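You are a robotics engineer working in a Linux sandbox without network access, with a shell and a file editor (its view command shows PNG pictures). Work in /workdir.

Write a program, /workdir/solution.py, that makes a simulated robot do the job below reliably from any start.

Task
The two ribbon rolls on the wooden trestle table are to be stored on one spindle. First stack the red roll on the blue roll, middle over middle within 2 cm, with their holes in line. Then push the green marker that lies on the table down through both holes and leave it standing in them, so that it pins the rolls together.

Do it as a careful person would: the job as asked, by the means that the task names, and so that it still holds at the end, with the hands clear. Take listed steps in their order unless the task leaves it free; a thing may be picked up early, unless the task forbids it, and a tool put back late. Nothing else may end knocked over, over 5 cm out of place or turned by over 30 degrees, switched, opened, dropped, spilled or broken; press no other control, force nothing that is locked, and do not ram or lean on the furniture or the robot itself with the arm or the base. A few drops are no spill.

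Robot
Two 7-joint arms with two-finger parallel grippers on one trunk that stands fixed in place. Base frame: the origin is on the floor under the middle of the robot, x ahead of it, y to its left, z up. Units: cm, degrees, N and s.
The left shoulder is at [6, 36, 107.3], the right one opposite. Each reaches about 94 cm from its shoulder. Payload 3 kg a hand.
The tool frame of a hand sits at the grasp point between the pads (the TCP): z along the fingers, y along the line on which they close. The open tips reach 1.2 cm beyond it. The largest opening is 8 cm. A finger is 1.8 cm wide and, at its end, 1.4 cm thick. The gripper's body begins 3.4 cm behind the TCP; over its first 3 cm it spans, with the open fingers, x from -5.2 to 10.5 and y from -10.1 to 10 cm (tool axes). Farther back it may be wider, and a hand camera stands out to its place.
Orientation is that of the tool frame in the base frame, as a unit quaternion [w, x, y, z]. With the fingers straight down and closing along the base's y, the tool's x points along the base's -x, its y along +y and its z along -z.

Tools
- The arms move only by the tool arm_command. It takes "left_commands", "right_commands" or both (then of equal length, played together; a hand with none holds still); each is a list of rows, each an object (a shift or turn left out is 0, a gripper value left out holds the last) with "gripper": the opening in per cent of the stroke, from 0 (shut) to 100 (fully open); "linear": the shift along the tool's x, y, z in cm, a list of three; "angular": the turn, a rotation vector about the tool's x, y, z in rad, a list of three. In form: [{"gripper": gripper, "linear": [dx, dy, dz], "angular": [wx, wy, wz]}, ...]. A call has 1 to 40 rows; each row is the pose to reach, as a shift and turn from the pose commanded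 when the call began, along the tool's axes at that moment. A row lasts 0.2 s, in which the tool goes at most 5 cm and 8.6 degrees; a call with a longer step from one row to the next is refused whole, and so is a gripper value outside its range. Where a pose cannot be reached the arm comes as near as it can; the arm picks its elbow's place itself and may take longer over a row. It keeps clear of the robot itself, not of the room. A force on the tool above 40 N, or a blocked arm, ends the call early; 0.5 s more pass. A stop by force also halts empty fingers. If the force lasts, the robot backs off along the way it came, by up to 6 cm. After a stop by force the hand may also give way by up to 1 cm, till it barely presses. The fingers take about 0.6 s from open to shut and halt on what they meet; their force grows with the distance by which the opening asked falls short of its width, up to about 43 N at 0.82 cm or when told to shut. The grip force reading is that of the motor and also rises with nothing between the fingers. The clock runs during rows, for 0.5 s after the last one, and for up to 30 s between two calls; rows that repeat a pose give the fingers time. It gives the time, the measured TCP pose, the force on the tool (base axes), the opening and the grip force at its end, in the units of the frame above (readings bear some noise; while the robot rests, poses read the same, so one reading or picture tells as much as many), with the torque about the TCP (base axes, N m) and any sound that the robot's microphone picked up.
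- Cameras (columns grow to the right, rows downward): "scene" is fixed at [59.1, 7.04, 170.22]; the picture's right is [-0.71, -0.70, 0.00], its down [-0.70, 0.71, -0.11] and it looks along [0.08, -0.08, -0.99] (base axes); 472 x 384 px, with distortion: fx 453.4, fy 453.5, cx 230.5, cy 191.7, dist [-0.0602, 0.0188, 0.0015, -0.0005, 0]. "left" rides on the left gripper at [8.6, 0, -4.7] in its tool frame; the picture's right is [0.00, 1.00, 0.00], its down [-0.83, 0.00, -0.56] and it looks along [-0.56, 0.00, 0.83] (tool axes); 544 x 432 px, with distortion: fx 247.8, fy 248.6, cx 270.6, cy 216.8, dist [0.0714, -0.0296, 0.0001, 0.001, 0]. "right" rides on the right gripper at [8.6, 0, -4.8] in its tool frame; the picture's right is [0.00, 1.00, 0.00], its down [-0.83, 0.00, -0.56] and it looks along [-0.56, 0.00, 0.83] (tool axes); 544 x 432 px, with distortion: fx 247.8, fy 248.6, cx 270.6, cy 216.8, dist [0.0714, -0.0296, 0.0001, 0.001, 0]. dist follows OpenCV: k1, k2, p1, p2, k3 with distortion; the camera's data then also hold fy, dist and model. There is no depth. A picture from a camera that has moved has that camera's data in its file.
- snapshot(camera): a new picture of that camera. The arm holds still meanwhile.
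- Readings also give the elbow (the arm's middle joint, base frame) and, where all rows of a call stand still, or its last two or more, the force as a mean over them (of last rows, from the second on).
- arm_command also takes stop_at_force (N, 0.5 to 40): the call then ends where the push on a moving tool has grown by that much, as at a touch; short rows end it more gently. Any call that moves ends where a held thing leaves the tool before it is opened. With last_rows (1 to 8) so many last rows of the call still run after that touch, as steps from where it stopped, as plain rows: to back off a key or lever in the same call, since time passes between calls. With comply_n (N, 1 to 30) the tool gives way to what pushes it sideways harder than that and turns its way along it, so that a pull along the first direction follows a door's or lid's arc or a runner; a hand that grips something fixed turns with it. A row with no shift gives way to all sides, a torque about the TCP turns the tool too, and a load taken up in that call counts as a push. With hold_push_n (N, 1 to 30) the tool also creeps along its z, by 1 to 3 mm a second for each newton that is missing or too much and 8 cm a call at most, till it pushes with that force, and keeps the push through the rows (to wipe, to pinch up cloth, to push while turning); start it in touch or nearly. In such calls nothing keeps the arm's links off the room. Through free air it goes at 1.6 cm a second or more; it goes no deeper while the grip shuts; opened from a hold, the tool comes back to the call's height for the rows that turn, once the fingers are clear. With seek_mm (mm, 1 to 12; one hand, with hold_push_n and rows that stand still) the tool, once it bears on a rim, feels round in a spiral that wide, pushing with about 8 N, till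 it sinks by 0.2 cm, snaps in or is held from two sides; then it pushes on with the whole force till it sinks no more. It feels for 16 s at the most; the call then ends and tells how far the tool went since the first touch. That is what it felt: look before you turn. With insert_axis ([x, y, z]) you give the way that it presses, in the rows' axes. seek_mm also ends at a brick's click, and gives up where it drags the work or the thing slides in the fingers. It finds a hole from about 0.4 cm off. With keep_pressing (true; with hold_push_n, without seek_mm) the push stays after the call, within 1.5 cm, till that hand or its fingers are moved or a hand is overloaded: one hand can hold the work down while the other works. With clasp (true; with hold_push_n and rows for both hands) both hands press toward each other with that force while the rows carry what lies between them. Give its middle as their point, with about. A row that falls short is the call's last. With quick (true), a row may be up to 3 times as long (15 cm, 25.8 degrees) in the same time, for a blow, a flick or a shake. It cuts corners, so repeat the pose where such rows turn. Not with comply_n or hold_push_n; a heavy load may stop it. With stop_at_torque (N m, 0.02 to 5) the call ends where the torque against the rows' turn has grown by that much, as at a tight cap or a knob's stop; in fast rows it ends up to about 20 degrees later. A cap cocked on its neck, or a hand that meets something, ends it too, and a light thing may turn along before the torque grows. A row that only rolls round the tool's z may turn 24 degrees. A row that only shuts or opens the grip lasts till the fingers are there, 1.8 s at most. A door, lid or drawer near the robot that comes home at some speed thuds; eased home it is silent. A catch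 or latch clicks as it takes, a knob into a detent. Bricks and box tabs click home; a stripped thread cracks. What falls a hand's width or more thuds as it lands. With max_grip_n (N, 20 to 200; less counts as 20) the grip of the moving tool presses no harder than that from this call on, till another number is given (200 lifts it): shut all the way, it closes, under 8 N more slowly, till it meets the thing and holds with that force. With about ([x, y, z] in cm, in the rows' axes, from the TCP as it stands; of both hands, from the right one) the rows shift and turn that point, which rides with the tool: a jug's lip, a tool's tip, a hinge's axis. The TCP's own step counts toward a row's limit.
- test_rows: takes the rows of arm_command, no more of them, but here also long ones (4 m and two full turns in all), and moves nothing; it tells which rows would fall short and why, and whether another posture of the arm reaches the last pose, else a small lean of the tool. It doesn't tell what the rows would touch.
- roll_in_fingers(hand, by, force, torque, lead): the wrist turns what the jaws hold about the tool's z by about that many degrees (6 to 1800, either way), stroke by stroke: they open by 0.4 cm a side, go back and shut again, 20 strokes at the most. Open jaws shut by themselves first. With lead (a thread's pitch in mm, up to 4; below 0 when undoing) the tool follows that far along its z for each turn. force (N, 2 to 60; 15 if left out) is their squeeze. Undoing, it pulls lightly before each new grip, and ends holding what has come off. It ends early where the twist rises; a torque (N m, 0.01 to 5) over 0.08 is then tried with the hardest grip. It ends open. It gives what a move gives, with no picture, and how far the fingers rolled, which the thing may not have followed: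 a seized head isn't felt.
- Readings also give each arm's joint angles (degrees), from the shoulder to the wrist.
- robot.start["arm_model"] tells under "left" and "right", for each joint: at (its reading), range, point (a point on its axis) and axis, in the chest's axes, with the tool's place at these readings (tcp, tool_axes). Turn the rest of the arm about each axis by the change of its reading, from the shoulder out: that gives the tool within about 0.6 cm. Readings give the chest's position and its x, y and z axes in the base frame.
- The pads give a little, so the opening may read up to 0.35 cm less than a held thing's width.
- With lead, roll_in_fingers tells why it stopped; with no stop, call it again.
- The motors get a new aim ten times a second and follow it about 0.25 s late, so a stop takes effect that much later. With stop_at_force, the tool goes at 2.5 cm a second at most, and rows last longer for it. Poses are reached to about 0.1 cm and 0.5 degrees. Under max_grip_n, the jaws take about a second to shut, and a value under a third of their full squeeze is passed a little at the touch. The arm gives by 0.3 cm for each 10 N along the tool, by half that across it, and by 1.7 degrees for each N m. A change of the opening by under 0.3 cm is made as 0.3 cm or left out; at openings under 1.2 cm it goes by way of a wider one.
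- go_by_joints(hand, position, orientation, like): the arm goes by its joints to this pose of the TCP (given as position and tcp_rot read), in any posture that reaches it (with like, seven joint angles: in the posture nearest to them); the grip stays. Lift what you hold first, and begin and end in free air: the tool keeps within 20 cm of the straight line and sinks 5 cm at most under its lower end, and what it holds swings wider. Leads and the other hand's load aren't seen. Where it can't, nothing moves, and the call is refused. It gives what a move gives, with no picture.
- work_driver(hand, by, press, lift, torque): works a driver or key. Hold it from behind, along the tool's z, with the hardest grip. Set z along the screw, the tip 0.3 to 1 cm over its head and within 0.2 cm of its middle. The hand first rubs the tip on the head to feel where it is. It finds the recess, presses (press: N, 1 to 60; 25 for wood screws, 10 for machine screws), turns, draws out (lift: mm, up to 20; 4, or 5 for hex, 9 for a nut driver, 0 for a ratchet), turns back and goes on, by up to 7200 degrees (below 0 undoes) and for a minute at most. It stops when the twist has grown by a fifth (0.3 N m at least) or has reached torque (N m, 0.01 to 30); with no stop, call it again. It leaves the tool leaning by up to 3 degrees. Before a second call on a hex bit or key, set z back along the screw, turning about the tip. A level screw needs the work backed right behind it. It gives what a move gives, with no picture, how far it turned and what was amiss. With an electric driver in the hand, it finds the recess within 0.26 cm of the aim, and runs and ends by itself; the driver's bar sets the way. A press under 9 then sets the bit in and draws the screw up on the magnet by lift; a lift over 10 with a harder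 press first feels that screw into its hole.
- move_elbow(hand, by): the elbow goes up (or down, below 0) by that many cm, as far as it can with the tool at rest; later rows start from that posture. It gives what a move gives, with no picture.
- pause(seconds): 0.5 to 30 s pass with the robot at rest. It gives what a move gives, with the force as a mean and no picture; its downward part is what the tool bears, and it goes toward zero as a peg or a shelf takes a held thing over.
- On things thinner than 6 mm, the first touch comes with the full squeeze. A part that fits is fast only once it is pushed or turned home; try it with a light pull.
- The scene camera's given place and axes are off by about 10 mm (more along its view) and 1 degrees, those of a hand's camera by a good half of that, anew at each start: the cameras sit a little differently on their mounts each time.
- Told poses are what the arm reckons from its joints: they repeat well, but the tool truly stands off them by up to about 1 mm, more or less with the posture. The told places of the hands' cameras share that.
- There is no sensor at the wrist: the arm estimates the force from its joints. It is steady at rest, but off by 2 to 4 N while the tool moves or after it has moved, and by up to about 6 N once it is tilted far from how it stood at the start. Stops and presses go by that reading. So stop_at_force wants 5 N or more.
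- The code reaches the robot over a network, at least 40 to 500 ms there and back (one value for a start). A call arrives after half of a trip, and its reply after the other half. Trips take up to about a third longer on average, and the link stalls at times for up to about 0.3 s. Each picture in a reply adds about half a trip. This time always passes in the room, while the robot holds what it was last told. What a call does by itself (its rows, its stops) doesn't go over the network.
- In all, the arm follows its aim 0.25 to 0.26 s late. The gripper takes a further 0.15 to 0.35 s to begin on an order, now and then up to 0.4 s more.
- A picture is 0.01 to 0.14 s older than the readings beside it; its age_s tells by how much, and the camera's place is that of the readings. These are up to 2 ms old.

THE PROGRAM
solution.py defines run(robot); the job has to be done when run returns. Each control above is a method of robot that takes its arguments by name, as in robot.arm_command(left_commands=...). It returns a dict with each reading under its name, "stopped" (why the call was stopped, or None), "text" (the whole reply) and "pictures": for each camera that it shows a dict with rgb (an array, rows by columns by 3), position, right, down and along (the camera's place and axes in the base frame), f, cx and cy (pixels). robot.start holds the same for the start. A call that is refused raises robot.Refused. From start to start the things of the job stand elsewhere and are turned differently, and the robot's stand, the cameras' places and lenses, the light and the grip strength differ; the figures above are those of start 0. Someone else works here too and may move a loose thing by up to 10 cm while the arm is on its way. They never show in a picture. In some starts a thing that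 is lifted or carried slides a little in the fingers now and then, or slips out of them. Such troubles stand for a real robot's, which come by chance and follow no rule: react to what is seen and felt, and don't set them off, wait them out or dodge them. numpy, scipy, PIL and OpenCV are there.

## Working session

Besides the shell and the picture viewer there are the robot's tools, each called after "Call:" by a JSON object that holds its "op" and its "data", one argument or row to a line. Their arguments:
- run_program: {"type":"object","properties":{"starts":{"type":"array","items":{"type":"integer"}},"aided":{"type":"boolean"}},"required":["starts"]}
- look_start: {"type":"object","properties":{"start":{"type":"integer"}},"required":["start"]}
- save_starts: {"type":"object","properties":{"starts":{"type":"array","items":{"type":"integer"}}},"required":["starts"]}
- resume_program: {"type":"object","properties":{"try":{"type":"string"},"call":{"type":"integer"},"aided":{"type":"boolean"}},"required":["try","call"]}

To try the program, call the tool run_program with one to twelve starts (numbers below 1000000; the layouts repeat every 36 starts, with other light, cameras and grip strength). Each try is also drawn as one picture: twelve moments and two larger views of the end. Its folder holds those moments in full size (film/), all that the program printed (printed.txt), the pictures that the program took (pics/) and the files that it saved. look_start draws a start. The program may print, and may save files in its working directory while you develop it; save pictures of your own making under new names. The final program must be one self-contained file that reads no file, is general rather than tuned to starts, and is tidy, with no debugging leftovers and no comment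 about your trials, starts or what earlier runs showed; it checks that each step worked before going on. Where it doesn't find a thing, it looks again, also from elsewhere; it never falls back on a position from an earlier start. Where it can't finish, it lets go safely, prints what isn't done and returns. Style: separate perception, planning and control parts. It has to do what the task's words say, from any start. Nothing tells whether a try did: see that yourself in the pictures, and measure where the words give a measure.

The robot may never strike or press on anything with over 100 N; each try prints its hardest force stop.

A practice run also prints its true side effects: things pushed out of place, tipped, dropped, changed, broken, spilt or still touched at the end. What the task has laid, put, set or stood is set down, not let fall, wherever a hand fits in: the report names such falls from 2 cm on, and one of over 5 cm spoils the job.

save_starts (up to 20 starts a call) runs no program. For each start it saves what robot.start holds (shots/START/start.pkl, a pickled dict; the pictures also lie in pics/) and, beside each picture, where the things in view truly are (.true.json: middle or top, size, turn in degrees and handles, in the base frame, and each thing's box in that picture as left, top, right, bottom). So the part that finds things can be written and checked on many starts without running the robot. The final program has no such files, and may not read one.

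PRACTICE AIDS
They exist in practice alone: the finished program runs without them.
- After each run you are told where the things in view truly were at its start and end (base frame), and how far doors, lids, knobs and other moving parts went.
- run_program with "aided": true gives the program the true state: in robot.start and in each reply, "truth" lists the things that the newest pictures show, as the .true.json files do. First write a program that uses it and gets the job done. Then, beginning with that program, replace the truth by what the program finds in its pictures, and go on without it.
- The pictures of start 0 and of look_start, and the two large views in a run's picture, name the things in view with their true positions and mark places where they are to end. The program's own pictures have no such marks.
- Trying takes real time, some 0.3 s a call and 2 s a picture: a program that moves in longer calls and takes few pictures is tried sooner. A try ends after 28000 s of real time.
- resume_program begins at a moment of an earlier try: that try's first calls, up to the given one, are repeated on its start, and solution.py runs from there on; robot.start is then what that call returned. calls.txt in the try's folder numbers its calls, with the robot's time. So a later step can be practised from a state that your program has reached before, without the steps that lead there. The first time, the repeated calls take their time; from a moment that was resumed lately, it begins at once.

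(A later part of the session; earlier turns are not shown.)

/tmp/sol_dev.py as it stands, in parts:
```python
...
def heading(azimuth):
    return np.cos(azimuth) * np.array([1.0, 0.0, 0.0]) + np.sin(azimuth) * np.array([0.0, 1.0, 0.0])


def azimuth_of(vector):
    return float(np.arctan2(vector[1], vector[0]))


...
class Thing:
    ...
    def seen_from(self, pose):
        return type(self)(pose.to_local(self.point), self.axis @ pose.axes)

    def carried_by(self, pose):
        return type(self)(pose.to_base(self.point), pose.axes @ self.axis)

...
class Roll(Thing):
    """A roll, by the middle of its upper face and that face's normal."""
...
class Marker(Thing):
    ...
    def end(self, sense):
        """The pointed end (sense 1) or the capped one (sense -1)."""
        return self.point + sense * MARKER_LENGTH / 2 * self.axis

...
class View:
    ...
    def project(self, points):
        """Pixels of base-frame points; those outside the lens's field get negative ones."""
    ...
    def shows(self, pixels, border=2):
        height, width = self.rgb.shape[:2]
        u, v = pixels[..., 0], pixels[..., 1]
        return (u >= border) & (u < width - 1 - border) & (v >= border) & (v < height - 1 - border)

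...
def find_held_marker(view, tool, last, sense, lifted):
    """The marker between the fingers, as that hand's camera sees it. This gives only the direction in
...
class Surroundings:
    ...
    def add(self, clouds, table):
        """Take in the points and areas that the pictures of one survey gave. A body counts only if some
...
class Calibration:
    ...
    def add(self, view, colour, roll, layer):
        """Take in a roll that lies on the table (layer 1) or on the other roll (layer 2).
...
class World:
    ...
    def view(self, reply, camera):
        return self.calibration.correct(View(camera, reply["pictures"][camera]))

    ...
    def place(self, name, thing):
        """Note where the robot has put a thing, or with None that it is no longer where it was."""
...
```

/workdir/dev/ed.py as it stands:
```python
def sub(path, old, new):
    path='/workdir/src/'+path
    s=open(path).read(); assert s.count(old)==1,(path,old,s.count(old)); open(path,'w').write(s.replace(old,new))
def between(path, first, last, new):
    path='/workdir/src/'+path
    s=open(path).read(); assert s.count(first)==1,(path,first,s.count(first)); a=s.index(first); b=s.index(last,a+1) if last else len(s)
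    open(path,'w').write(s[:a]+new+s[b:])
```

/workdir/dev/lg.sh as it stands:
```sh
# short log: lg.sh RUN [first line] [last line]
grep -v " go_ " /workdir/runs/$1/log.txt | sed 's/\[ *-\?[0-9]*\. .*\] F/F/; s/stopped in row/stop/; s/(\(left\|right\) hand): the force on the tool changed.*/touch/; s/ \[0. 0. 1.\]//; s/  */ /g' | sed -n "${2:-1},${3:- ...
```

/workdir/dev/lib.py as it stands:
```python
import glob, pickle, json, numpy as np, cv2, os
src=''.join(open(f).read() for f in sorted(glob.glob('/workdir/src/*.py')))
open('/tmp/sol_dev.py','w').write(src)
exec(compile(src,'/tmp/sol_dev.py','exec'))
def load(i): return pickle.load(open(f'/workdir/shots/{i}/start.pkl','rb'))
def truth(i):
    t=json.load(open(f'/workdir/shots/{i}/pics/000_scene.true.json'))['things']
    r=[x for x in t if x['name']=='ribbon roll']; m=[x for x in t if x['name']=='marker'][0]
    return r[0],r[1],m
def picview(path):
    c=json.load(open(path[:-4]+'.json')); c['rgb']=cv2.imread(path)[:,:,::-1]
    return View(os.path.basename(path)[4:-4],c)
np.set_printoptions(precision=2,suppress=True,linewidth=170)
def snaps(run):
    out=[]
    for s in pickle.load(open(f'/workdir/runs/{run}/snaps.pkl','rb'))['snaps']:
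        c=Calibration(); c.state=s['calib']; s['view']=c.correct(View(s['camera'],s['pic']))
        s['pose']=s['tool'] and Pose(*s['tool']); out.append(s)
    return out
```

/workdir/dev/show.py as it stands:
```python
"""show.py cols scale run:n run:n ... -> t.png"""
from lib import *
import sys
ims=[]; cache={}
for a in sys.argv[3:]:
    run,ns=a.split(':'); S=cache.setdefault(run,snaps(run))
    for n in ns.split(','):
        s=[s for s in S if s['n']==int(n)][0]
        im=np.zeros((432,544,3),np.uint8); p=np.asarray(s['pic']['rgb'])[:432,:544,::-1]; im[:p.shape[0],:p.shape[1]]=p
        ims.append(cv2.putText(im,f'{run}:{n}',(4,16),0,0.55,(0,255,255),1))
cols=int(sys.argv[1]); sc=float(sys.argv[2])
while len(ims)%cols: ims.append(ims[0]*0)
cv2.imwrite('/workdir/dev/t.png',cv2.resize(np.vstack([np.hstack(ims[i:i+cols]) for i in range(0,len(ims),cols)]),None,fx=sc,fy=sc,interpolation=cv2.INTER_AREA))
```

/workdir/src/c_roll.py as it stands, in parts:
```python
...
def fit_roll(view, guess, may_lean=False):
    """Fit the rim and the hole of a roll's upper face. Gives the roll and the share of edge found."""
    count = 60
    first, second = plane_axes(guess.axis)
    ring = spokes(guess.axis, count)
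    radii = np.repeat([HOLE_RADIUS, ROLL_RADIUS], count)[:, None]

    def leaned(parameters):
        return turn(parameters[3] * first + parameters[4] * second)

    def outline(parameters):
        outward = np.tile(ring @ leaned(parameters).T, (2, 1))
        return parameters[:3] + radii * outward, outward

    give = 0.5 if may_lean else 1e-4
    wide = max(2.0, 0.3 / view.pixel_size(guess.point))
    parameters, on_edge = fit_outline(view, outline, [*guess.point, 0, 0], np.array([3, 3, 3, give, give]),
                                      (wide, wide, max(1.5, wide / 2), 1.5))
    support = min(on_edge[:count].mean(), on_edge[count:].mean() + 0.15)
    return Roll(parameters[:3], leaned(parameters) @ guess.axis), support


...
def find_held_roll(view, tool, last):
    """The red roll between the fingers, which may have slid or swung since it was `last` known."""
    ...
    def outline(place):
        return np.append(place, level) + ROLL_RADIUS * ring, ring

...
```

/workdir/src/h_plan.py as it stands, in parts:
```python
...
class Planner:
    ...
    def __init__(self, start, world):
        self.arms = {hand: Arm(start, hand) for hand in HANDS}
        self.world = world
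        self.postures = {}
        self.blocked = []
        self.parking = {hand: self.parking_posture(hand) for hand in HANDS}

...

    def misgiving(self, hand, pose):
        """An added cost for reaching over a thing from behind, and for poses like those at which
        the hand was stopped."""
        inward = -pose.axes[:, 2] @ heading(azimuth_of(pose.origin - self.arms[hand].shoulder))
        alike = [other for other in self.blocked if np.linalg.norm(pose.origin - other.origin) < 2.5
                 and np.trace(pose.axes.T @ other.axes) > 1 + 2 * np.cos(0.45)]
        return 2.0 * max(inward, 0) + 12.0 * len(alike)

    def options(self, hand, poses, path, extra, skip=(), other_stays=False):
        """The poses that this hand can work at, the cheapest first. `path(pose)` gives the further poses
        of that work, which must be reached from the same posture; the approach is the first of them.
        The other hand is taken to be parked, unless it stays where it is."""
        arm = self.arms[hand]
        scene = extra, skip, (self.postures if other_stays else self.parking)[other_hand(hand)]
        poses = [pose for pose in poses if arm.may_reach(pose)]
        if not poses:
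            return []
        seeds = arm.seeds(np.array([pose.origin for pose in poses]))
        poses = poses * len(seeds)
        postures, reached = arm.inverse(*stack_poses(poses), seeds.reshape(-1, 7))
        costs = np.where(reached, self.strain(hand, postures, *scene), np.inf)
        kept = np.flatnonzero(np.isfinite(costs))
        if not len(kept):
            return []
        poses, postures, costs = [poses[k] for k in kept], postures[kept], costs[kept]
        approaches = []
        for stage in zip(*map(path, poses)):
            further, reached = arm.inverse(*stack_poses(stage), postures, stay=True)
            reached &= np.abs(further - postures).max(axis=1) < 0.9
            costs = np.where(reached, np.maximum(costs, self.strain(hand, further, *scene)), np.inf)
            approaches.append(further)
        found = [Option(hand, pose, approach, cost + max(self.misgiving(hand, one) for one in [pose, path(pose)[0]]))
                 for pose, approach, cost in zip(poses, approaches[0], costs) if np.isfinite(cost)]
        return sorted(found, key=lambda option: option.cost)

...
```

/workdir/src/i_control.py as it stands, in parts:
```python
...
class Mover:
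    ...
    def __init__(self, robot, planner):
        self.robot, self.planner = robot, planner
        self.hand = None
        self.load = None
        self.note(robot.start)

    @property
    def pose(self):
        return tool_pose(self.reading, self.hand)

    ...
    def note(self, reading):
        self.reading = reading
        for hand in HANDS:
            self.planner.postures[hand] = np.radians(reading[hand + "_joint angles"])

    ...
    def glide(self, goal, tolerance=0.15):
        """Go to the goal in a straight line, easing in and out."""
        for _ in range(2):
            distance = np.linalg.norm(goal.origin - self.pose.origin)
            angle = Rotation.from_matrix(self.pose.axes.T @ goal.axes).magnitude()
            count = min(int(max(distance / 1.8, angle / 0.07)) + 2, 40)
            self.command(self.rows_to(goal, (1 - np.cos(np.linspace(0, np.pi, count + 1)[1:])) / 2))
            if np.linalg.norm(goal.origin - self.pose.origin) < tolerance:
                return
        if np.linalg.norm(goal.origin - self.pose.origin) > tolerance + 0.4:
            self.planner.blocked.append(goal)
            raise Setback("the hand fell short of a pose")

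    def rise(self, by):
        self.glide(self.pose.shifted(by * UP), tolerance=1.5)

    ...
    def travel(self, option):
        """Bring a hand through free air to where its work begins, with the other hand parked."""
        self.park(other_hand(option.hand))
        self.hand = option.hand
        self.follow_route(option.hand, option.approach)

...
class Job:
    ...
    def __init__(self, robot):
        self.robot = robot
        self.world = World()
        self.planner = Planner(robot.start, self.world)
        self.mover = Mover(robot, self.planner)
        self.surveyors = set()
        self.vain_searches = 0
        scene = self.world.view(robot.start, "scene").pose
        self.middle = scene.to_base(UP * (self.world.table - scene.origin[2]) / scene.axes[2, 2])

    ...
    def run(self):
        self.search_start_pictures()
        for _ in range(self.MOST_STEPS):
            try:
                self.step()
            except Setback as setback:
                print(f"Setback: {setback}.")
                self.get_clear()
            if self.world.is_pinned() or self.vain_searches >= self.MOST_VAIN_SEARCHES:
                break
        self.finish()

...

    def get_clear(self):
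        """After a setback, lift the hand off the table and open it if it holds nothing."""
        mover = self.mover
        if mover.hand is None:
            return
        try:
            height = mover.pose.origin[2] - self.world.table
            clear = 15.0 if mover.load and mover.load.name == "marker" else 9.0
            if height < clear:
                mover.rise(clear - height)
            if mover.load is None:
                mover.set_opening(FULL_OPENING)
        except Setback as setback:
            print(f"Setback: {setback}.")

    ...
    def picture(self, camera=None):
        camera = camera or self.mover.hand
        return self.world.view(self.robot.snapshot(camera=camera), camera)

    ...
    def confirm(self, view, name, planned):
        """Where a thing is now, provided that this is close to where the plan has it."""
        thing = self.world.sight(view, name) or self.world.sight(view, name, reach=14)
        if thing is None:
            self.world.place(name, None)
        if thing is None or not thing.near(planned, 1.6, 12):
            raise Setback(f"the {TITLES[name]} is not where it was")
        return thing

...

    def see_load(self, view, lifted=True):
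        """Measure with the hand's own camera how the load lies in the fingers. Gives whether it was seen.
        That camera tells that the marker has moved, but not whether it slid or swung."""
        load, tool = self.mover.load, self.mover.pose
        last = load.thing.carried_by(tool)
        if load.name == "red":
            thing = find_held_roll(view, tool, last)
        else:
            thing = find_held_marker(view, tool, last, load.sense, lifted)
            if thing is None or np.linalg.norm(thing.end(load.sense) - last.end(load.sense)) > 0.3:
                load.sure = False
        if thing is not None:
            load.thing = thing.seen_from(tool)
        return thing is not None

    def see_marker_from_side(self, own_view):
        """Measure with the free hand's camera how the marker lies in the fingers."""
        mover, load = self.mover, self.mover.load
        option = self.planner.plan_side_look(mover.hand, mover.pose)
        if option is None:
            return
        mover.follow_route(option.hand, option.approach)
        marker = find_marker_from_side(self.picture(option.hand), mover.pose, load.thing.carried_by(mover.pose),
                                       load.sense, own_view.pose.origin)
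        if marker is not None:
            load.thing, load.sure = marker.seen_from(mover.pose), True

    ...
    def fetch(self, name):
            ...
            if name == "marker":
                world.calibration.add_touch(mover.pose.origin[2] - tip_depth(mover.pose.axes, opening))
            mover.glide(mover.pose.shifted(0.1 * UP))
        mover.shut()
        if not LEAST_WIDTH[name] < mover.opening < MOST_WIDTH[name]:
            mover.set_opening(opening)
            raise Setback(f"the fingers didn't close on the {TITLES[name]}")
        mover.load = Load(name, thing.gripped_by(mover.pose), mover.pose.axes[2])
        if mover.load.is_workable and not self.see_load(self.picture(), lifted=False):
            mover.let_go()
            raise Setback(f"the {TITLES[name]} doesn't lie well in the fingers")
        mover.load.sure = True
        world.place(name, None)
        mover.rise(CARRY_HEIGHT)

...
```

Call:
{"op": "run_program", "data": {
  "starts": [10,19,21,22,23,27,28,29,30,31,33,34],
  "aided": true
}}

```text
start 10: the program ran to its end; ended at 160 s after 87 calls; force stops 0; side effects: none; picture: runs/011_start10/film.png
truly, at the start (base frame, cm): ribbon roll middle [63.5, 23.8, 77.2], turned -81.0 degrees; ribbon roll middle [90.7, 16.4, 77.2], turned 93.0 degrees; marker middle [64.1, -4.6, 76.7], turned -37.0 degrees; tissue middle [78.0, 45.8, 82.8], its own corners [[71.9, 53.0, 82.8], [74.2, 37.1, 82.8], [84.1, 38.6, 82.8], [81.8, 54.4, 82.8]], 100% lying open; tissue box middle [78.0, 45.8, 79.4], turned -86.0 degrees; duct tape roll middle [91.8, 42.8, 88.8], turned 4.0 degrees; webcam middle [90.6, 52.4, 88.6], turned -56.0 degrees; trestle table drawer middle [76.3, 9.8, 65.8], slid to 0.0 (shut 0.0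, open 33.6); cable box middle [91.5, 47.3, 81.6], turned -86.0 degrees; letter middle [107.2, -22.7, 83.7], turned -76.0 degrees; wooden box middle [91.5, 47.3, 81.7], turned -86.0 degrees
truly, at the end (base frame, cm): ribbon roll middle [90.7, 16.5, 79.6], turned -87.0 degrees; ribbon roll middle [90.7, 16.4, 77.2], turned 93.0 degrees; marker middle [90.9, 16.4, 82.9], turned -80.0 degrees
truly, parts that move: trestle table drawer slides from 0 (shut) to 336 (open) mm: 0 at the start, 0 to 0 on the way, 0 at the end; cassette radio rewind key slides from 0 (shut) to 4 (open) mm: -0 at the start, -0 to -0 on the way, -0 at the end; cassette radio cassette door turns from 0 (shut) to 48 (open) degrees: 0 at the start, 0 to 0 on the way, 0 at the end; cassette radio play key slides from 0 (shut) to 4 (open) mm: -0 at the start, -0 to -0 on the way, -0 at the end; cassette radio forward key slides from 0 (shut) to 4 (open) mm: -0 at the start, -0 to -0 on the way, -0 at the end; cassette radio mode switch slides from 0 (shut) to 36 (open) mm: 0 at the start, 0 to 0 on the way, 0 at the end; cassette radio stop key slides from 0 (shut) to 4 (open) mm: -0 at the start, -0 to -0 on the way, -0 at the end; cassette radio eject key slides from 0 (shut) to 4 (open) mm: -0 at the start, -0 to -0 on the way, -0 at the end
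Done: the red roll lies on the blue one, and the marker stands in both holes.

start 19: the program ran to its end; ended at 193 s after 112 calls; force stops 0; side effects: none; picture: runs/011_start19/film.png
truly, at the start (base frame, cm): ribbon roll middle [90.5, 8.4, 77.2], turned -112.0 degrees; ribbon roll middle [66.3, -1.4, 77.2], turned -43.0 degrees; marker middle [82.3, -10.4, 76.7], turned 156.0 degrees; tissue middle [83.4, 41.7, 82.8], its own corners [[78.0, 49.5, 82.8], [78.8, 33.5, 82.8], [88.8, 34.0, 82.8], [88.0, 50.0, 82.8]], 100% lying open; tissue box middle [83.4, 41.7, 79.4], turned -91.0 degrees
truly, at the end (base frame, cm): ribbon roll middle [66.3, -1.4, 79.6], turned -37.0 degrees; ribbon roll middle [66.3, -1.4, 77.2], turned -43.0 degrees; marker middle [66.3, -1.5, 82.9], turned 15.0 degrees
truly, parts that move: cassette radio rewind key slides from 0 (shut) to 4 (open) mm: -0 at the start, -0 to -0 on the way, -0 at the end; cassette radio play key slides from 0 (shut) to 4 (open) mm: -0 at the start, -0 to -0 on the way, -0 at the end; cassette radio forward key slides from 0 (shut) to 4 (open) mm: -0 at the start, -0 to -0 on the way, -0 at the end; cassette radio stop key slides from 0 (shut) to 4 (open) mm: -0 at the start, -0 to -0 on the way, -0 at the end; trestle table drawer slides from 0 (shut) to 336 (open) mm: 0 at the start, 0 to 0 on the way, 0 at the end; cassette radio cassette door turns from 0 (shut) to 48 (open) degrees: 0 at the start, 0 to 0 on the way, 0 at the end; cassette radio tuning dial turns from 0 (shut) to 270 (open) degrees: 40 at the start, 40 to 40 on the way, 40 at the end; cassette radio eject key slides from 0 (shut) to 4 (open) mm: -0 at the start, -0 to -0 on the way, -0 at the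 end
Done: the red roll lies on the blue one, and the marker stands in both holes.

start 21: the program ran to its end; ended at 168 s after 108 calls; force stops 0; side effects: none; picture: runs/011_start21/film.png
truly, at the start (base frame, cm): ribbon roll middle [61.2, 15.7, 77.2], turned -115.0 degrees; ribbon roll middle [59.2, -9.1, 77.2], turned 156.0 degrees; marker middle [82.6, -7.1, 76.7], turned -18.0 degrees; tissue middle [71.7, 44.1, 82.8], its own corners [[65.5, 51.1, 82.8], [68.1, 35.3, 82.8], [78.0, 37.0, 82.8], [75.4, 52.8, 82.8]], 100% lying open; tissue box middle [71.7, 44.1, 79.4], turned -85.0 degrees; duct tape roll middle [85.6, 41.4, 88.8], turned 5.0 degrees; webcam middle [84.1, 51.0, 88.6], turned -55.0 degrees; cable box middle [85.1, 45.8, 81.6], turned -85.0 degrees; wooden box middle [85.1, 45.8, 81.7], turned -85.0 degrees; trestle table drawer middle [70.7, 8.0, 65.8], slid to 0.0 (shut 0.0, open 33.6); ballpoint pen middle [96.3, 31.1, 83.4], turned 9.0 degrees; ballpoint pen middle [97.6, 34.1, 83.4], turned 6.0 degrees; marker middle [98.7, 32.3, 83.3], turned 9.0 degrees
truly, at the end (base frame, cm): ribbon roll middle [59.2, -9.1, 79.6], turned -115.0 degrees; ribbon roll middle [59.2, -9.1, 77.2], turned 156.0 degrees; marker middle [59.2, -9.0, 82.9], turned -151.0 degrees; tissue middle [71.7, 44.1, 82.8], its own corners [[65.5, 51.1, 82.8], [68.1, 35.3, 82.8], [78.0, 37.0, 82.8], [75.4, 52.8, 82.8]], 100% lying open; tissue box middle [71.7, 44.1, 79.4], turned -85.0 degrees
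truly, parts that move: trestle table drawer slides from 0 (shut) to 336 (open) mm: 0 at the start, 0 to 0 on the way, 0 at the end; cassette radio rewind key slides from 0 (shut) to 4 (open) mm: -0 at the start, -0 to -0 on the way, -0 at the end; cassette radio play key slides from 0 (shut) to 4 (open) mm: -0 at the start, -0 to -0 on the way, -0 at the end; cassette radio forward key slides from 0 (shut) to 4 (open) mm: -0 at the start, -0 to -0 on the way, -0 at the end; cassette radio stop key slides from 0 (shut) to 4 (open) mm: -0 at the start, -0 to -0 on the way, -0 at the end; cassette radio mode switch slides from 0 (shut) to 36 (open) mm: 0 at the start, 0 to 0 on the way, 0 at the end; cassette radio volume dial turns from 0 (shut) to 240 (open) degrees: 0 at the start, 0 to 0 on the way, 0 at the end; cassette radio cassette door turns from 0 (shut) to 48 (open) degrees: 0 at the start, 0 to 0 on the way, 0 at the end
Done: the red roll lies on the blue one, and the marker stands in both holes.

start 22: the program ran to its end; ended at 119 s after 80 calls; force stops 0; side effects: none; picture: runs/011_start22/film.png
truly, at the start (base frame, cm): ribbon roll middle [58.7, 3.6, 77.2], turned -127.0 degrees; ribbon roll middle [76.2, -29.0, 77.2], turned -136.0 degrees; marker middle [64.9, -15.1, 76.7], turned -94.0 degrees; tissue middle [79.1, 29.4, 82.8], its own corners [[74.4, 37.5, 82.8], [73.9, 21.5, 82.8], [83.9, 21.2, 82.8], [84.4, 37.2, 82.8]], 100% lying open; tissue box middle [79.1, 29.4, 79.4], turned -96.0 degrees; duct tape roll middle [92.2, 24.0, 88.8], turned -6.0 degrees; webcam middle [92.7, 33.8, 88.6], turned -66.0 degrees; cable box middle [92.6, 28.5, 81.6], turned -96.0 degrees; trestle table drawer middle [71.1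, -5.8, 65.8], slid to 0.0 (shut 0.0, open 33.6); wooden box middle [92.6, 28.5, 81.7], turned -96.0 degrees; letter middle [95.9, -43.2, 83.7], turned -86.0 degrees
truly, at the end (base frame, cm): ribbon roll middle [76.3, -29.0, 79.6], turned -153.0 degrees; ribbon roll middle [76.2, -29.0, 77.2], turned -136.0 degrees; marker middle [76.3, -29.0, 82.9], turned -62.0 degrees
truly, parts that move: trestle table drawer slides from 0 (shut) to 336 (open) mm: 0 at the start, 0 to 0 on the way, 0 at the end; cassette radio tuning dial turns from 0 (shut) to 270 (open) degrees: 40 at the start, 40 to 40 on the way, 40 at the end; cassette radio eject key slides from 0 (shut) to 4 (open) mm: -0 at the start, -0 to -0 on the way, -0 at the end; cassette radio stop key slides from 0 (shut) to 4 (open) mm: -0 at the start, -0 to -0 on the way, -0 at the end; cassette radio forward key slides from 0 (shut) to 4 (open) mm: -0 at the start, -0 to -0 on the way, -0 at the end; cassette radio volume dial turns from 0 (shut) to 240 (open) degrees: 0 at the start, 0 to 0 on the way, 0 at the end; cassette radio cassette door turns from 0 (shut) to 48 (open) degrees: 0 at the start, 0 to 0 on the way, 0 at the end; cassette radio play key slides from 0 (shut) to 4 (open) mm: -0 at the start, -0 to -0 on the way, -0 at the end
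Done: the red roll lies on the blue one, and the marker stands in both holes.

start 23: the program ran to its end; ended at 417 s after 287 calls; force stops 0; side effects: none; picture: runs/011_start23/film.png
truly, at the start (base frame, cm): ribbon roll middle [66.5, 26.4, 77.2], turned 127.0 degrees; ribbon roll middle [87.7, -0.8, 77.2], turned -114.0 degrees; marker middle [62.7, -0.9, 76.7], turned -81.0 degrees; tissue middle [73.3, 53.6, 82.8], its own corners [[67.0, 60.6, 82.8], [69.9, 44.8, 82.8], [79.7, 46.6, 82.8], [76.8, 62.4, 82.8]], 100% lying open; tissue box middle [73.3, 53.6, 79.4], turned -84.0 degrees; trestle table drawer middle [73.0, 17.6, 65.8], slid to 0.0 (shut 0.0, open 33.6)
truly, at the end (base frame, cm): ribbon roll middle [66.4, 26.4, 77.2], turned 123.0 degrees; ribbon roll middle [87.7, -0.8, 77.2], turned -114.0 degrees; marker middle [62.7, -0.9, 76.7], turned -81.0 degrees; tissue middle [73.3, 53.6, 82.8], its own corners [[67.0, 60.6, 82.8], [69.9, 44.8, 82.8], [79.7, 46.6, 82.8], [76.8, 62.4, 82.8]], 100% lying open
truly, parts that move: trestle table drawer slides from 0 (shut) to 336 (open) mm: 0 at the start, 0 to 0 on the way, 0 at the end; cassette radio rewind key slides from 0 (shut) to 4 (open) mm: -0 at the start, -0 to -0 on the way, -0 at the end; cassette radio play key slides from 0 (shut) to 4 (open) mm: -0 at the start, -0 to -0 on the way, -0 at the end; cassette radio forward key slides from 0 (shut) to 4 (open) mm: -0 at the start, -0 to -0 on the way, -0 at the end; cassette radio stop key slides from 0 (shut) to 4 (open) mm: -0 at the start, -0 to -0 on the way, -0 at the end; cassette radio tuning dial turns from 0 (shut) to 270 (open) degrees: 40 at the start, 40 to 40 on the way, 40 at the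 end; cassette radio volume dial turns from 0 (shut) to 240 (open) degrees: 0 at the start, 0 to 0 on the way, 0 at the end; cassette radio eject key slides from 0 (shut) to 4 (open) mm: -0 at the start, -0 to -0 on the way, -0 at the end
Setback: the red roll doesn't lie well in the fingers.
Setback: the red roll doesn't lie well in the fingers.
Setback: the red roll doesn't lie well in the fingers.
Setback: the red roll doesn't lie well in the fingers.
Setback: the red roll doesn't lie well in the fingers.
Setback: the red roll doesn't lie well in the fingers.
Setback: the red roll doesn't lie well in the fingers.
Setback: the red roll doesn't lie well in the fingers.
Setback: the red roll doesn't lie well in the fingers.
Setback: the red roll doesn't lie well in the fingers.
Setback: the red roll doesn't lie well in the fingers.
Setback: the red roll doesn't lie well in the fingers.
Setback: the red roll doesn't lie well in the fingers.
Setback: the red roll doesn't lie well in the fingers.
Setback: the red roll doesn't lie well in the fingers.
Setback: the red roll doesn't lie well in the fingers.
Setback: the red roll doesn't lie well in the fingers.
Setback: the red roll doesn't lie well in the fingers.
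Setback: the red roll doesn't lie well in the fingers.
Setback: the red roll doesn't lie well in the fingers.
Setback: the red roll doesn't lie well in the fingers.
Setback: the red roll doesn't lie well in the fingers.
Not done: the rolls are not stacked, and the marker doesn't pin them.

start 27: the program ran to its end; ended at 188 s after 106 calls; force stops 0; side effects: none; picture: runs/011_start27/film.png
truly, at the start (base frame, cm): ribbon roll middle [63.2, 8.0, 77.2], turned 104.0 degrees; ribbon roll middle [82.3, -9.8, 77.2], turned 108.0 degrees; marker middle [70.8, -10.8, 76.7], turned 146.0 degrees; tissue middle [83.2, 33.8, 82.8], its own corners [[78.5, 42.0, 82.8], [78.0, 26.0, 82.8], [87.9, 25.7, 82.8], [88.5, 41.7, 82.8]], 100% lying open; tissue box middle [83.2, 33.8, 79.4], turned -96.0 degrees; duct tape roll middle [96.2, 28.5, 88.8], turned -6.0 degrees; trestle table drawer middle [75.1, -1.3, 65.8], slid to 0.0 (shut 0.0, open 33.6)
truly, at the end (base frame, cm): ribbon roll middle [82.4, -9.8, 79.6], turned 74.0 degrees; ribbon roll middle [82.3, -9.8, 77.2], turned 108.0 degrees; marker middle [82.3, -9.7, 82.9], turned -135.0 degrees
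truly, parts that move: trestle table drawer slides from 0 (shut) to 336 (open) mm: 0 at the start, 0 to 0 on the way, 0 at the end; cassette radio tuning dial turns from 0 (shut) to 270 (open) degrees: 40 at the start, 40 to 40 on the way, 40 at the end; cassette radio eject key slides from 0 (shut) to 4 (open) mm: -0 at the start, -0 to -0 on the way, -0 at the end; cassette radio stop key slides from 0 (shut) to 4 (open) mm: -0 at the start, -0 to -0 on the way, -0 at the end; cassette radio forward key slides from 0 (shut) to 4 (open) mm: -0 at the start, -0 to -0 on the way, -0 at the end; cassette radio play key slides from 0 (shut) to 4 (open) mm: -0 at the start, -0 to -0 on the way, -0 at the end; cassette radio volume dial turns from 0 (shut) to 240 (open) degrees: 0 at the start, 0 to 0 on the way, 0 at the end; cassette radio cassette door turns from 0 (shut) to 48 (open) degrees: 0 at the start, 0 to 0 on the way, 0 at the end
Done: the red roll lies on the blue one, and the marker stands in both holes.

start 28: the program ran to its end; ended at 169 s after 109 calls; force stops 0; side effects: none; picture: runs/011_start28/film.png
truly, at the start (base frame, cm): ribbon roll middle [77.4, 33.0, 77.2], turned 101.0 degrees; ribbon roll middle [68.5, -0.4, 77.2], turned -64.0 degrees; marker middle [85.1, -0.6, 76.7], turned 128.0 degrees; tissue middle [75.7, 52.1, 82.8], its own corners [[69.3, 59.1, 82.8], [72.1, 43.3, 82.8], [82.0, 45.1, 82.8], [79.2, 60.8, 82.8]], 100% lying open; tissue box middle [75.7, 52.1, 79.4], turned -84.0 degrees; trestle table drawer middle [75.1, 16.0, 65.8], slid to 0.0 (shut 0.0, open 33.6); duct tape roll middle [89.5, 49.5, 88.8], turned 6.0 degrees
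truly, at the end (base frame, cm): ribbon roll middle [68.5, -0.4, 79.6], turned 71.0 degrees; ribbon roll middle [68.5, -0.4, 77.2], turned -64.0 degrees; marker middle [68.6, -0.4, 82.9], turned 16.0 degrees
truly, parts that move: trestle table drawer slides from 0 (shut) to 336 (open) mm: 0 at the start, 0 to 0 on the way, 0 at the end; cassette radio rewind key slides from 0 (shut) to 4 (open) mm: -0 at the start, -0 to -0 on the way, -0 at the end; cassette radio play key slides from 0 (shut) to 4 (open) mm: -0 at the start, -0 to -0 on the way, -0 at the end; cassette radio forward key slides from 0 (shut) to 4 (open) mm: -0 at the start, -0 to -0 on the way, -0 at the end; cassette radio cassette door turns from 0 (shut) to 48 (open) degrees: 0 at the start, 0 to 0 on the way, 0 at the end; cassette radio volume dial turns from 0 (shut) to 240 (open) degrees: 0 at the start, 0 to 0 on the way, 0 at the end; cassette radio tuning dial turns from 0 (shut) to 270 (open) degrees: 40 at the start, 40 to 40 on the way, 40 at the end; cassette radio eject key slides from 0 (shut) to 4 (open) mm: -0 at the start, -0 to -0 on the way, -0 at the end
Done: the red roll lies on the blue one, and the marker stands in both holes.

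start 29: the program ran to its end; ended at 166 s after 111 calls; force stops 0; side effects: none; picture: runs/011_start29/film.png
truly, at the start (base frame, cm): ribbon roll middle [66.0, 20.2, 77.2], turned 20.0 degrees; ribbon roll middle [89.1, -0.5, 77.2], turned 65.0 degrees; marker middle [70.8, -3.4, 76.7], turned 67.0 degrees; tissue middle [79.3, 43.9, 82.8], its own corners [[73.1, 51.0, 82.8], [75.5, 35.2, 82.8], [85.4, 36.7, 82.8], [83.0, 52.5, 82.8]], 100% lying open; tissue box middle [79.3, 43.9, 79.4], turned -85.0 degrees; duct tape roll middle [93.0, 41.0, 88.8], turned 5.0 degrees; webcam middle [91.8, 50.6, 88.6], turned -55.0 degrees; cable box middle [92.7, 45.4, 81.6], turned -85.0 degrees; wooden box middle [92.7, 45.4, 81.7], turned -85.0 degrees
truly, at the end (base frame, cm): ribbon roll middle [89.2, -0.5, 79.6], turned -10.0 degrees; ribbon roll middle [89.1, -0.5, 77.2], turned 65.0 degrees; marker middle [89.1, -0.4, 82.9], turned -60.0 degrees
truly, parts that move: cassette radio tuning dial turns from 0 (shut) to 270 (open) degrees: 40 at the start, 40 to 40 on the way, 40 at the end; cassette radio eject key slides from 0 (shut) to 4 (open) mm: -0 at the start, -0 to -0 on the way, -0 at the end; cassette radio volume dial turns from 0 (shut) to 240 (open) degrees: 0 at the start, 0 to 0 on the way, 0 at the end; cassette radio stop key slides from 0 (shut) to 4 (open) mm: -0 at the start, -0 to -0 on the way, -0 at the end; cassette radio forward key slides from 0 (shut) to 4 (open) mm: -0 at the start, -0 to -0 on the way, -0 at the end; cassette radio play key slides from 0 (shut) to 4 (open) mm: -0 at the start, -0 to -0 on the way, -0 at the end; cassette radio rewind key slides from 0 (shut) to 4 (open) mm: -0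 at the start, -0 to -0 on the way, -0 at the end; trestle table drawer slides from 0 (shut) to 336 (open) mm: 0 at the start, 0 to 0 on the way, 0 at the end
Setback: the marker is not where it was.
Done: the red roll lies on the blue one, and the marker stands in both holes.

start 30: the program ran to its end; ended at 163 s after 108 calls; force stops 0; side effects: none; picture: runs/011_start30/film.png
truly, at the start (base frame, cm): ribbon roll middle [60.6, 14.3, 77.2], turned -133.0 degrees; ribbon roll middle [59.2, -0.5, 77.2], turned 162.0 degrees; marker middle [75.4, -13.6, 76.7], turned 111.0 degrees; tissue middle [76.4, 36.6, 82.8], its own corners [[71.3, 44.5, 82.8], [71.6, 28.5, 82.8], [81.6, 28.7, 82.8], [81.3, 44.7, 82.8]], 100% lying open; tissue box middle [76.4, 36.6, 79.4], turned -93.0 degrees; duct tape roll middle [89.7, 32.0, 88.8], turned -3.0 degrees; webcam middle [89.7, 41.7, 88.6], turned -63.0 degrees; cable box middle [89.9, 36.5, 81.6], turned -93.0 degrees; wooden box middle [89.9, 36.5, 81.7], turned -93.0 degrees
truly, at the end (base frame, cm): ribbon roll middle [59.2, -0.6, 79.6], turned -118.0 degrees; ribbon roll middle [59.2, -0.5, 77.2], turned 162.0 degrees; marker middle [59.2, -0.6, 82.9], turned 30.0 degrees
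truly, parts that move: trestle table drawer slides from 0 (shut) to 336 (open) mm: 0 at the start, 0 to 0 on the way, 0 at the end; cassette radio tuning dial turns from 0 (shut) to 270 (open) degrees: 40 at the start, 40 to 40 on the way, 40 at the end; cassette radio volume dial turns from 0 (shut) to 240 (open) degrees: 0 at the start, 0 to 0 on the way, 0 at the end; cassette radio cassette door turns from 0 (shut) to 48 (open) degrees: 0 at the start, 0 to 0 on the way, 0 at the end
Done: the red roll lies on the blue one, and the marker stands in both holes.

start 31: the program ran to its end; ended at 194 s after 124 calls; force stops 0; side effects: none; picture: runs/011_start31/film.png
truly, at the start (base frame, cm): ribbon roll middle [66.6, 10.1, 77.2], turned 92.0 degrees; ribbon roll middle [59.3, -2.2, 77.2], turned -146.0 degrees; marker middle [76.0, -19.5, 76.7], turned 62.0 degrees; tissue middle [80.0, 33.3, 82.8], its own corners [[75.0, 41.3, 82.8], [75.0, 25.3, 82.8], [85.0, 25.3, 82.8], [85.0, 41.3, 82.8]], 100% lying open; tissue box middle [80.0, 33.3, 79.4], turned -94.0 degrees
truly, at the end (base frame, cm): ribbon roll middle [59.2, -2.2, 79.6], turned 78.0 degrees; ribbon roll middle [59.3, -2.2, 77.2], turned -146.0 degrees; marker middle [59.4, -2.2, 82.9], turned 30.0 degrees
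truly, parts that move: trestle table drawer slides from 0 (shut) to 336 (open) mm: 0 at the start, 0 to 0 on the way, 0 at the end; cassette radio tuning dial turns from 0 (shut) to 270 (open) degrees: 40 at the start, 40 to 40 on the way, 40 at the end; cassette radio volume dial turns from 0 (shut) to 240 (open) degrees: 0 at the start, 0 to 0 on the way, 0 at the end; cassette radio cassette door turns from 0 (shut) to 48 (open) degrees: 0 at the start, 0 to 0 on the way, 0 at the end
Setback: the marker is not where it was.
Setback: the marker is not where it was.
Done: the red roll lies on the blue one, and the marker stands in both holes.

start 33: the program ran to its end; ended at 124 s after 81 calls; force stops 0; side effects: none; picture: runs/011_start33/film.png
truly, at the start (base frame, cm): ribbon roll middle [80.2, 25.6, 77.2], turned 129.0 degrees; ribbon roll middle [75.0, 8.6, 77.2], turned -115.0 degrees; marker middle [80.9, -5.3, 76.7], turned -164.0 degrees; tissue middle [78.7, 43.3, 82.8], its own corners [[73.4, 51.1, 82.8], [73.9, 35.1, 82.8], [83.9, 35.4, 82.8], [83.4, 51.4, 82.8]], 100% lying open; tissue box middle [78.7, 43.3, 79.4], turned -92.0 degrees; duct tape roll middle [92.0, 38.7, 88.8], turned -2.0 degrees
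truly, at the end (base frame, cm): ribbon roll middle [75.1, 8.6, 79.6], turned 99.0 degrees; ribbon roll middle [75.0, 8.6, 77.2], turned -115.0 degrees; marker middle [75.1, 8.8, 82.9], turned 150.0 degrees
truly, parts that move: cassette radio rewind key slides from 0 (shut) to 4 (open) mm: -0 at the start, -0 to -0 on the way, -0 at the end; cassette radio play key slides from 0 (shut) to 4 (open) mm: -0 at the start, -0 to -0 on the way, -0 at the end; cassette radio forward key slides from 0 (shut) to 4 (open) mm: -0 at the start, -0 to -0 on the way, -0 at the end; cassette radio stop key slides from 0 (shut) to 4 (open) mm: -0 at the start, -0 to -0 on the way, -0 at the end; cassette radio eject key slides from 0 (shut) to 4 (open) mm: -0 at the start, -0 to -0 on the way, -0 at the end; trestle table drawer slides from 0 (shut) to 336 (open) mm: 0 at the start, 0 to 0 on the way, 0 at the end; cassette radio tuning dial turns from 0 (shut) to 270 (open) degrees: 40 at the start, 40 to 40 on the way, 40 at the end; cassette radio volume dial turns from 0 (shut) to 240 (open) degrees: 0 at the start, 0 to 0 on the way, 0 at the end
Done: the red roll lies on the blue one, and the marker stands in both holes.

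start 34: the program ran to its end; ended at 217 s after 112 calls; force stops 0; side effects: none; picture: runs/011_start34/film.png
truly, at the start (base frame, cm): ribbon roll middle [85.9, 12.5, 77.2], turned 88.0 degrees; ribbon roll middle [77.7, -14.6, 77.2], turned 162.0 degrees; marker middle [68.5, 1.2, 76.7], turned -164.0 degrees; tissue middle [77.5, 43.5, 82.8], its own corners [[71.4, 50.8, 82.8], [73.7, 34.9, 82.8], [83.6, 36.3, 82.8], [81.3, 52.2, 82.8]], 100% lying open; tissue box middle [77.5, 43.5, 79.4], turned -86.0 degrees
truly, at the end (base frame, cm): ribbon roll middle [77.7, -14.7, 79.6], turned 74.0 degrees; ribbon roll middle [77.8, -14.6, 77.2], turned 162.0 degrees; marker middle [77.8, -14.6, 82.9], turned 7.0 degrees; tissue middle [77.5, 43.5, 82.8], its own corners [[71.4, 50.8, 82.8], [73.7, 34.9, 82.8], [83.6, 36.3, 82.8], [81.3, 52.2, 82.8]], 100% lying open
truly, parts that move: cassette radio rewind key slides from 0 (shut) to 4 (open) mm: -0 at the start, -0 to -0 on the way, -0 at the end; cassette radio play key slides from 0 (shut) to 4 (open) mm: -0 at the start, -0 to -0 on the way, -0 at the end; cassette radio forward key slides from 0 (shut) to 4 (open) mm: -0 at the start, -0 to -0 on the way, -0 at the end; cassette radio mode switch slides from 0 (shut) to 36 (open) mm: 0 at the start, 0 to 0 on the way, 0 at the end; cassette radio tuning dial turns from 0 (shut) to 270 (open) degrees: 40 at the start, 40 to 40 on the way, 40 at the end; cassette radio stop key slides from 0 (shut) to 4 (open) mm: -0 at the start, -0 to -0 on the way, -0 at the end; trestle table drawer slides from 0 (shut) to 336 (open) mm: 0 at the start, 0 to 0 on the way, 0 at the end; cassette radio cassette door turns from 0 (shut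) to 48 (open) degrees: 0 at the start, 0 to 0 on the way, 0 at the end
Done: the red roll lies on the blue one, and the marker stands in both holes.
```

```bash
cd /workdir/dev && grep -n "find_held_roll" -B8 ../runs/011_start23/log.txt | head -12 | cut -c1-200; n=$(grep -B1 -m1 find_held_roll ../runs/011_start23/log.txt | head -1 | cut -d' ' -f1); m=$(grep -B1 -m1 find_held_roll ../runs/011_start22/log.txt | head -1 | cut -d' ' -f1); python3 show.py 2 1.3 011_start23:$n 011_start22:$m; python3 rs.py 011
```

```text
133-65 arm r 107.5 [66.27, 26.26, 81.12] [  44.   69.    2.   63.   -7.    8. -174.] F [1.9, 0.0, -1.8] w 8.02 
134-66 snap right [([66.5, 26.4, 77.2], 127.0, 0), ([87.7, -0.8, 77.2], -114.0, 0), ([62.7, -0.9, 76.7], -81.0, 0)]
135-    sight right red -> Roll([66.41 26.38 78.43] [0. 0. 1.]) 
136-67 arm r 111.1 [66.24, 26.32, 78.1] [  45.   74.    1.   58.   -8.    8. -173.] F [2.7, 0.2, -1.6] w 8.02 
137-    lower -> None 
138-68 arm r 112.7 [66.24, 26.32, 78.09] [  45.   74.    1.   58.   -8.    8. -173.] F [2.7, 0.3, -1.7] w 6.69 
139-69 arm r 113.6 [66.25, 26.31, 78.09] [  45.   74.    1.   58.   -8.    8. -173.] F [2.7, 0.3, -1.7] w 6.69 
140-70 snap right [([66.4, 26.4, 77.2], 127.0, 0), ([87.7, -0.8, 77.2], -114.0, 0), ([62.7, -0.9, 76.7], -81.0, 0)]
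141:    find_held_roll Roll([66.37 26.43 78.43] [-0.  0.  1.]) -> None 
--
149-75 arm r 121.3 [66.25, 26.22, 81.29] [  44.   69.    2.   63.   -8.    8. -174.] F [1.0, 0.5, -2.2] w 7.98 
150-76 snap right [([66.4, 26.4, 77.2], 127.0, 0), ([87.7, -0.8, 77.2], -114.0, 0), ([62.7, -0.9, 76.7], -81.0, 0)]
011_start10 tilt [90, 19] side looks 0 surveys 1 lays 0 lowerNone 2 #46 red drift [0.24 0.04 0.27] tilt 2 #76 marker drift [-0.04  0.1   0.27] tilt 90 #79 marker drift [-0.06 -0.14 -0.17] tilt 90
011_start19 tilt [90] side looks 0 surveys 2 lays 0 lowerNone 2
011_start21 tilt [90] side looks 0 surveys 2 lays 0 lowerNone 2
011_start22 tilt [90] side looks 0 surveys 1 lays 0 lowerNone 2
011_start23 tilt [0, 19] side looks 0 surveys 2 lays 0 lowerNone 0
011_start27 tilt [90, 19] side looks 0 surveys 2 lays 0 lowerNone 2
011_start28 tilt [90] side looks 0 surveys 2 lays 0 lowerNone 2
011_start29 tilt [90] side looks 0 surveys 2 lays 0 lowerNone 2 #101 marker drift [ 0.18 -0.03 -0.02] tilt 90
011_start30 tilt [89] side looks 0 surveys 2 lays 0 lowerNone 2
011_start31 tilt [90] side looks 0 surveys 2 lays 0 lowerNone 2
011_start33 tilt [90, 19] side looks 0 surveys 1 lays 0 lowerNone 2
011_start34 tilt [90] side looks 0 surveys 2 lays 0 lowerNone 2
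```

View /workdir/dev/t.png

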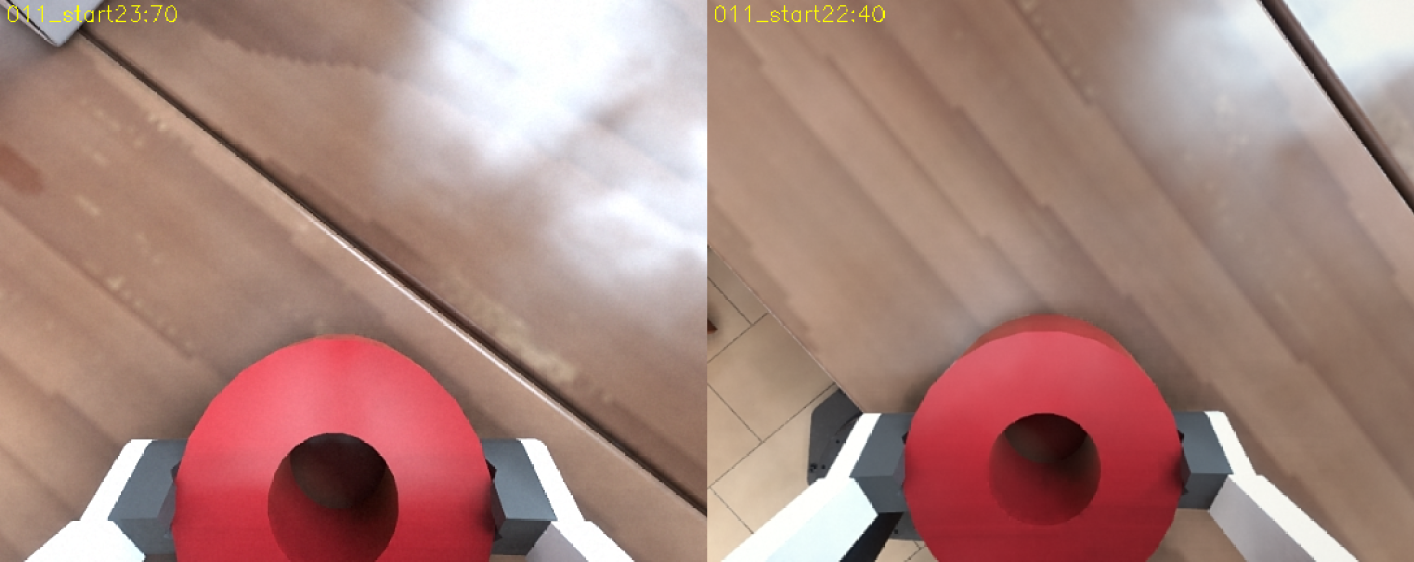

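```bash
cd /workdir/dev && python3 - <<'EOF'
from ed import *
sub('c_roll.py','''    support = min(on_edge[:count].mean(), on_edge[count:].mean() + 0.15)
''','''    shown = view.shows(view.project(outline(parameters)[0]), 3).reshape(2, count).mean(axis=1)
    hole, rim = on_edge.reshape(2, count).mean(axis=1) / np.maximum(shown, 0.65)
    support = min(hole, rim + 0.15)
''')
sub('h_plan.py','self.blocked = []','self.shunned = []')
between('h_plan.py','    def misgiving(','    def options(','''    def shun(self, pose, cost=12.0):
        """Make poses like one at which something went wrong dearer."""
        self.shunned.append((pose, cost))

    def misgiving(self, hand, pose):
        """An added cost for reaching over a thing from behind, and for poses like the shunned ones."""
        inward = -pose.axes[:, 2] @ heading(azimuth_of(pose.origin - self.arms[hand].shoulder))
        alike = [cost for other, cost in self.shunned if np.linalg.norm(pose.origin - other.origin) < 2.5
                 and np.trace(pose.axes.T @ other.axes) > 1 + 2 * np.cos(0.45)]
        return 2.0 * max(inward, 0) + sum(alike)

''')
s=open('/workdir/src/i_control.py').read().replace('planner.blocked.append(','planner.shun('); open('/workdir/src/i_control.py','w').write(s)
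sub('i_control.py','''        self.load = None
        self.note(robot.start)''','''        self.load = None
        self.target = None
        self.note(robot.start)''')
sub('i_control.py','''        self.hand = option.hand
''','''        self.hand, self.target = option.hand, option.pose
''')
sub('i_control.py','''        self.vain_searches = 0
''','''        self.setbacks = set()
        self.vain_searches = 0
''')
sub('i_control.py','''                print(f"Setback: {setback}.")
                self.get_clear()
''','''                self.note_setback(str(setback))
                self.get_clear()
''')
sub('i_control.py','''    def get_clear(self):''','''    def note_setback(self, setback):
        """Report a setback. If it has happened before, another pose is preferred next time."""
        print(f"Setback: {setback}.")
        if setback in self.setbacks and self.mover.target:
            self.planner.shun(self.mover.target, 2.5)
        self.setbacks.add(setback)

    def get_clear(self):''')
s=open('/workdir/src/i_control.py').read().replace('''as setback:
            print(f"Setback: {setback}.")''','''as setback:
            self.note_setback(str(setback))'''); open('/workdir/src/i_control.py','w').write(s)
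between('i_control.py','        if mover.load.is_workable and not self.see_load(','        world.place(name, None)\n        mover.rise(CARRY','''        if mover.load.is_workable:
            self.see_load(self.picture(), lifted=False)
''')
between('i_control.py','    def see_load(','    def see_marker_from_side','''    def see_load(self, view, lifted=True):
        """Measure with the hand's own camera how the load lies in the fingers. That camera tells that
        the lifted marker has moved, but not whether it slid or swung."""
        load, tool = self.mover.load, self.mover.pose
        last = load.thing.carried_by(tool)
        if load.name == "red":
            thing = find_held_roll(view, tool, last)
        else:
            thing = find_held_marker(view, tool, last, load.sense, lifted)
            if thing is None or lifted and np.linalg.norm(thing.end(load.sense) - last.end(load.sense)) > 0.3:
                load.sure = False
        if thing is not None:
            load.thing = thing.seen_from(tool)

''')
EOF
cat > t_held.py <<'EOF'
from lib import *
import sys
for d in sorted(sum([glob.glob(f'/workdir/runs/{a}*') for a in sys.argv[1:]],[])):
    run=os.path.basename(d)
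    if not os.path.exists(d+'/snaps.pkl'): continue
    out=[]
    for s in snaps(run):
        if not(s['load'] and s['load'][0]=='red') or len(out)>2: continue
        last=Roll(*s['load'][1:]).carried_by(s['pose']); r=find_held_roll(s['view'],s['pose'],last)
        t=min([t for t in s['truth'] if t['name']=='ribbon roll'],key=lambda t:np.linalg.norm(t['centre']-last.point))
        out.append('none' if r is None else f"{np.linalg.norm((r.point-1.2*r.axis-t['centre'])[:2]):.2f}/{fit_roll(s['view'],r,True)[1]:.2f}")
    print(run[9:],*out,end=' | ')
EOF
python3 t_held.py 011 008; echo; sh lg.sh 011_start31 | grep -B7 -A1 '!!' | cut -c1-170
```

```text
10 0.06/0.95 0.08/0.92 0.10/0.88 | 11 0.10/0.95 0.17/0.88 0.07/0.97 | 13 0.09/1.00 0.16/0.88 0.07/0.97 | 14 0.04/0.97 0.10/0.92 0.10/0.97 | 15 0.04/0.95 0.08/0.98 0.06/0.92 | 16 0.03/0.92 0.12/0.83 0.09/0.97 | 17 0.04/1.00 0.00/0.92 0.05/1.00 | 18 0.11/1.00 0.11/0.97 0.07/1.00 | 4 0.06/0.95 0.11/0.88 0.08/0.62 | 6 0.26/1.00 0.08/1.00 0.07/1.00 | 7 0.09/1.00 0.12/1.00 0.09/1.00 | 10 0.02/0.90 0.03/0.95 0.01/0.97 | 19 0.13/0.97 0.10/0.95 0.12/0.97 | 21 0.05/0.96 0.07/0.92 0.04/0.95 | 22 0.08/0.98 0.11/0.97 0.08/0.93 | 23 0.10/0.84 0.04/0.89 0.05/0.87 | 27 0.02/0.90 0.04/0.90 0.02/0.93 | 28 0.08/0.98 0.04/0.85 0.07/0.95 | 29 0.07/0.98 0.07/0.93 0.03/0.98 | 30 0.07/0.87 0.09/0.82 0.09/0.90 | 31 0.08/1.00 0.06/0.98 0.11/1.00 | 33 0.03/1.00 0.03/0.95 0.02/0.93 | 34 0.06/1.00 0.03/0.87 0.09/1.00 | 
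 search -> Marker([ 58.92 -10.28 79.24] [-0.37 -0.85 -0.37]) [ 5.29 -0.99 12.11] 0.10 
 search -> Marker([ 58.92 -10.28 79.24] [0.37 0.85 0.37]) [ 5.29 -0.99 12.11] 0.10 
 find_leaning_marker Roll([59.34 -2.2 80.76]) 75.96 -> None 
 search -> Marker([59.04 -9.97 78.01] [-0.39 -0.9 -0.19]) [ 5.29 -0.99 12.22] 0.10 
 search -> Marker([59.04 -9.97 78.01] [0.39 0.9 0.19]) [ 5.29 -0.99 12.22] 0.10 
 find_leaning_marker Roll([59.36 -2.12 78.36]) 75.96 -> None 
 sight right marker -> None 
 !! fetch the marker is not where it was
87 arm r 138.5 [74.59, -18.75, 85.0] F [1.8, -2.2, -0.4] w 4.59 
--
 plan_grasp marker right -> Option(right [ 67.77 -19.93 77.56] z[ 0.49 -0.25 -0.84] q[ 24. 27. -10. 118. -60. 20. -83.] c0.6) 
98 arm r 153.6 [67.75, -19.94, 87.56] F [1.0, -2.2, -0.1] w 4.59 
99 snap right [([59.2, -2.2, 79.6], 78.0, 0), ([59.3, -2.2, 77.2], -146.0, 0), ([67.6, -20.5, 76.7], 63.0, 0)]
 search -> Marker([58.2 -1.05 81.81] [ 0.38 -0.38 -0.85]) [-0.86 -0.86 -2.13] 0.00 
 search -> Marker([58.2 -1.05 81.81] [-0.38 0.38 0.85]) [-0.86 -0.86 -2.13] 0.00 
 find_standing_marker Roll([59.34 -2.2 80.76]) -> None 
 sight right marker -> Marker([ 67.54 -20.55 76.67] [ 0.89 -0.45 0. ]) 
 !! fetch the marker is not where it was
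100 arm r 155.7 [67.75, -19.92, 87.55] F [1.1, -2.9, -0.2] w 8.01 
```

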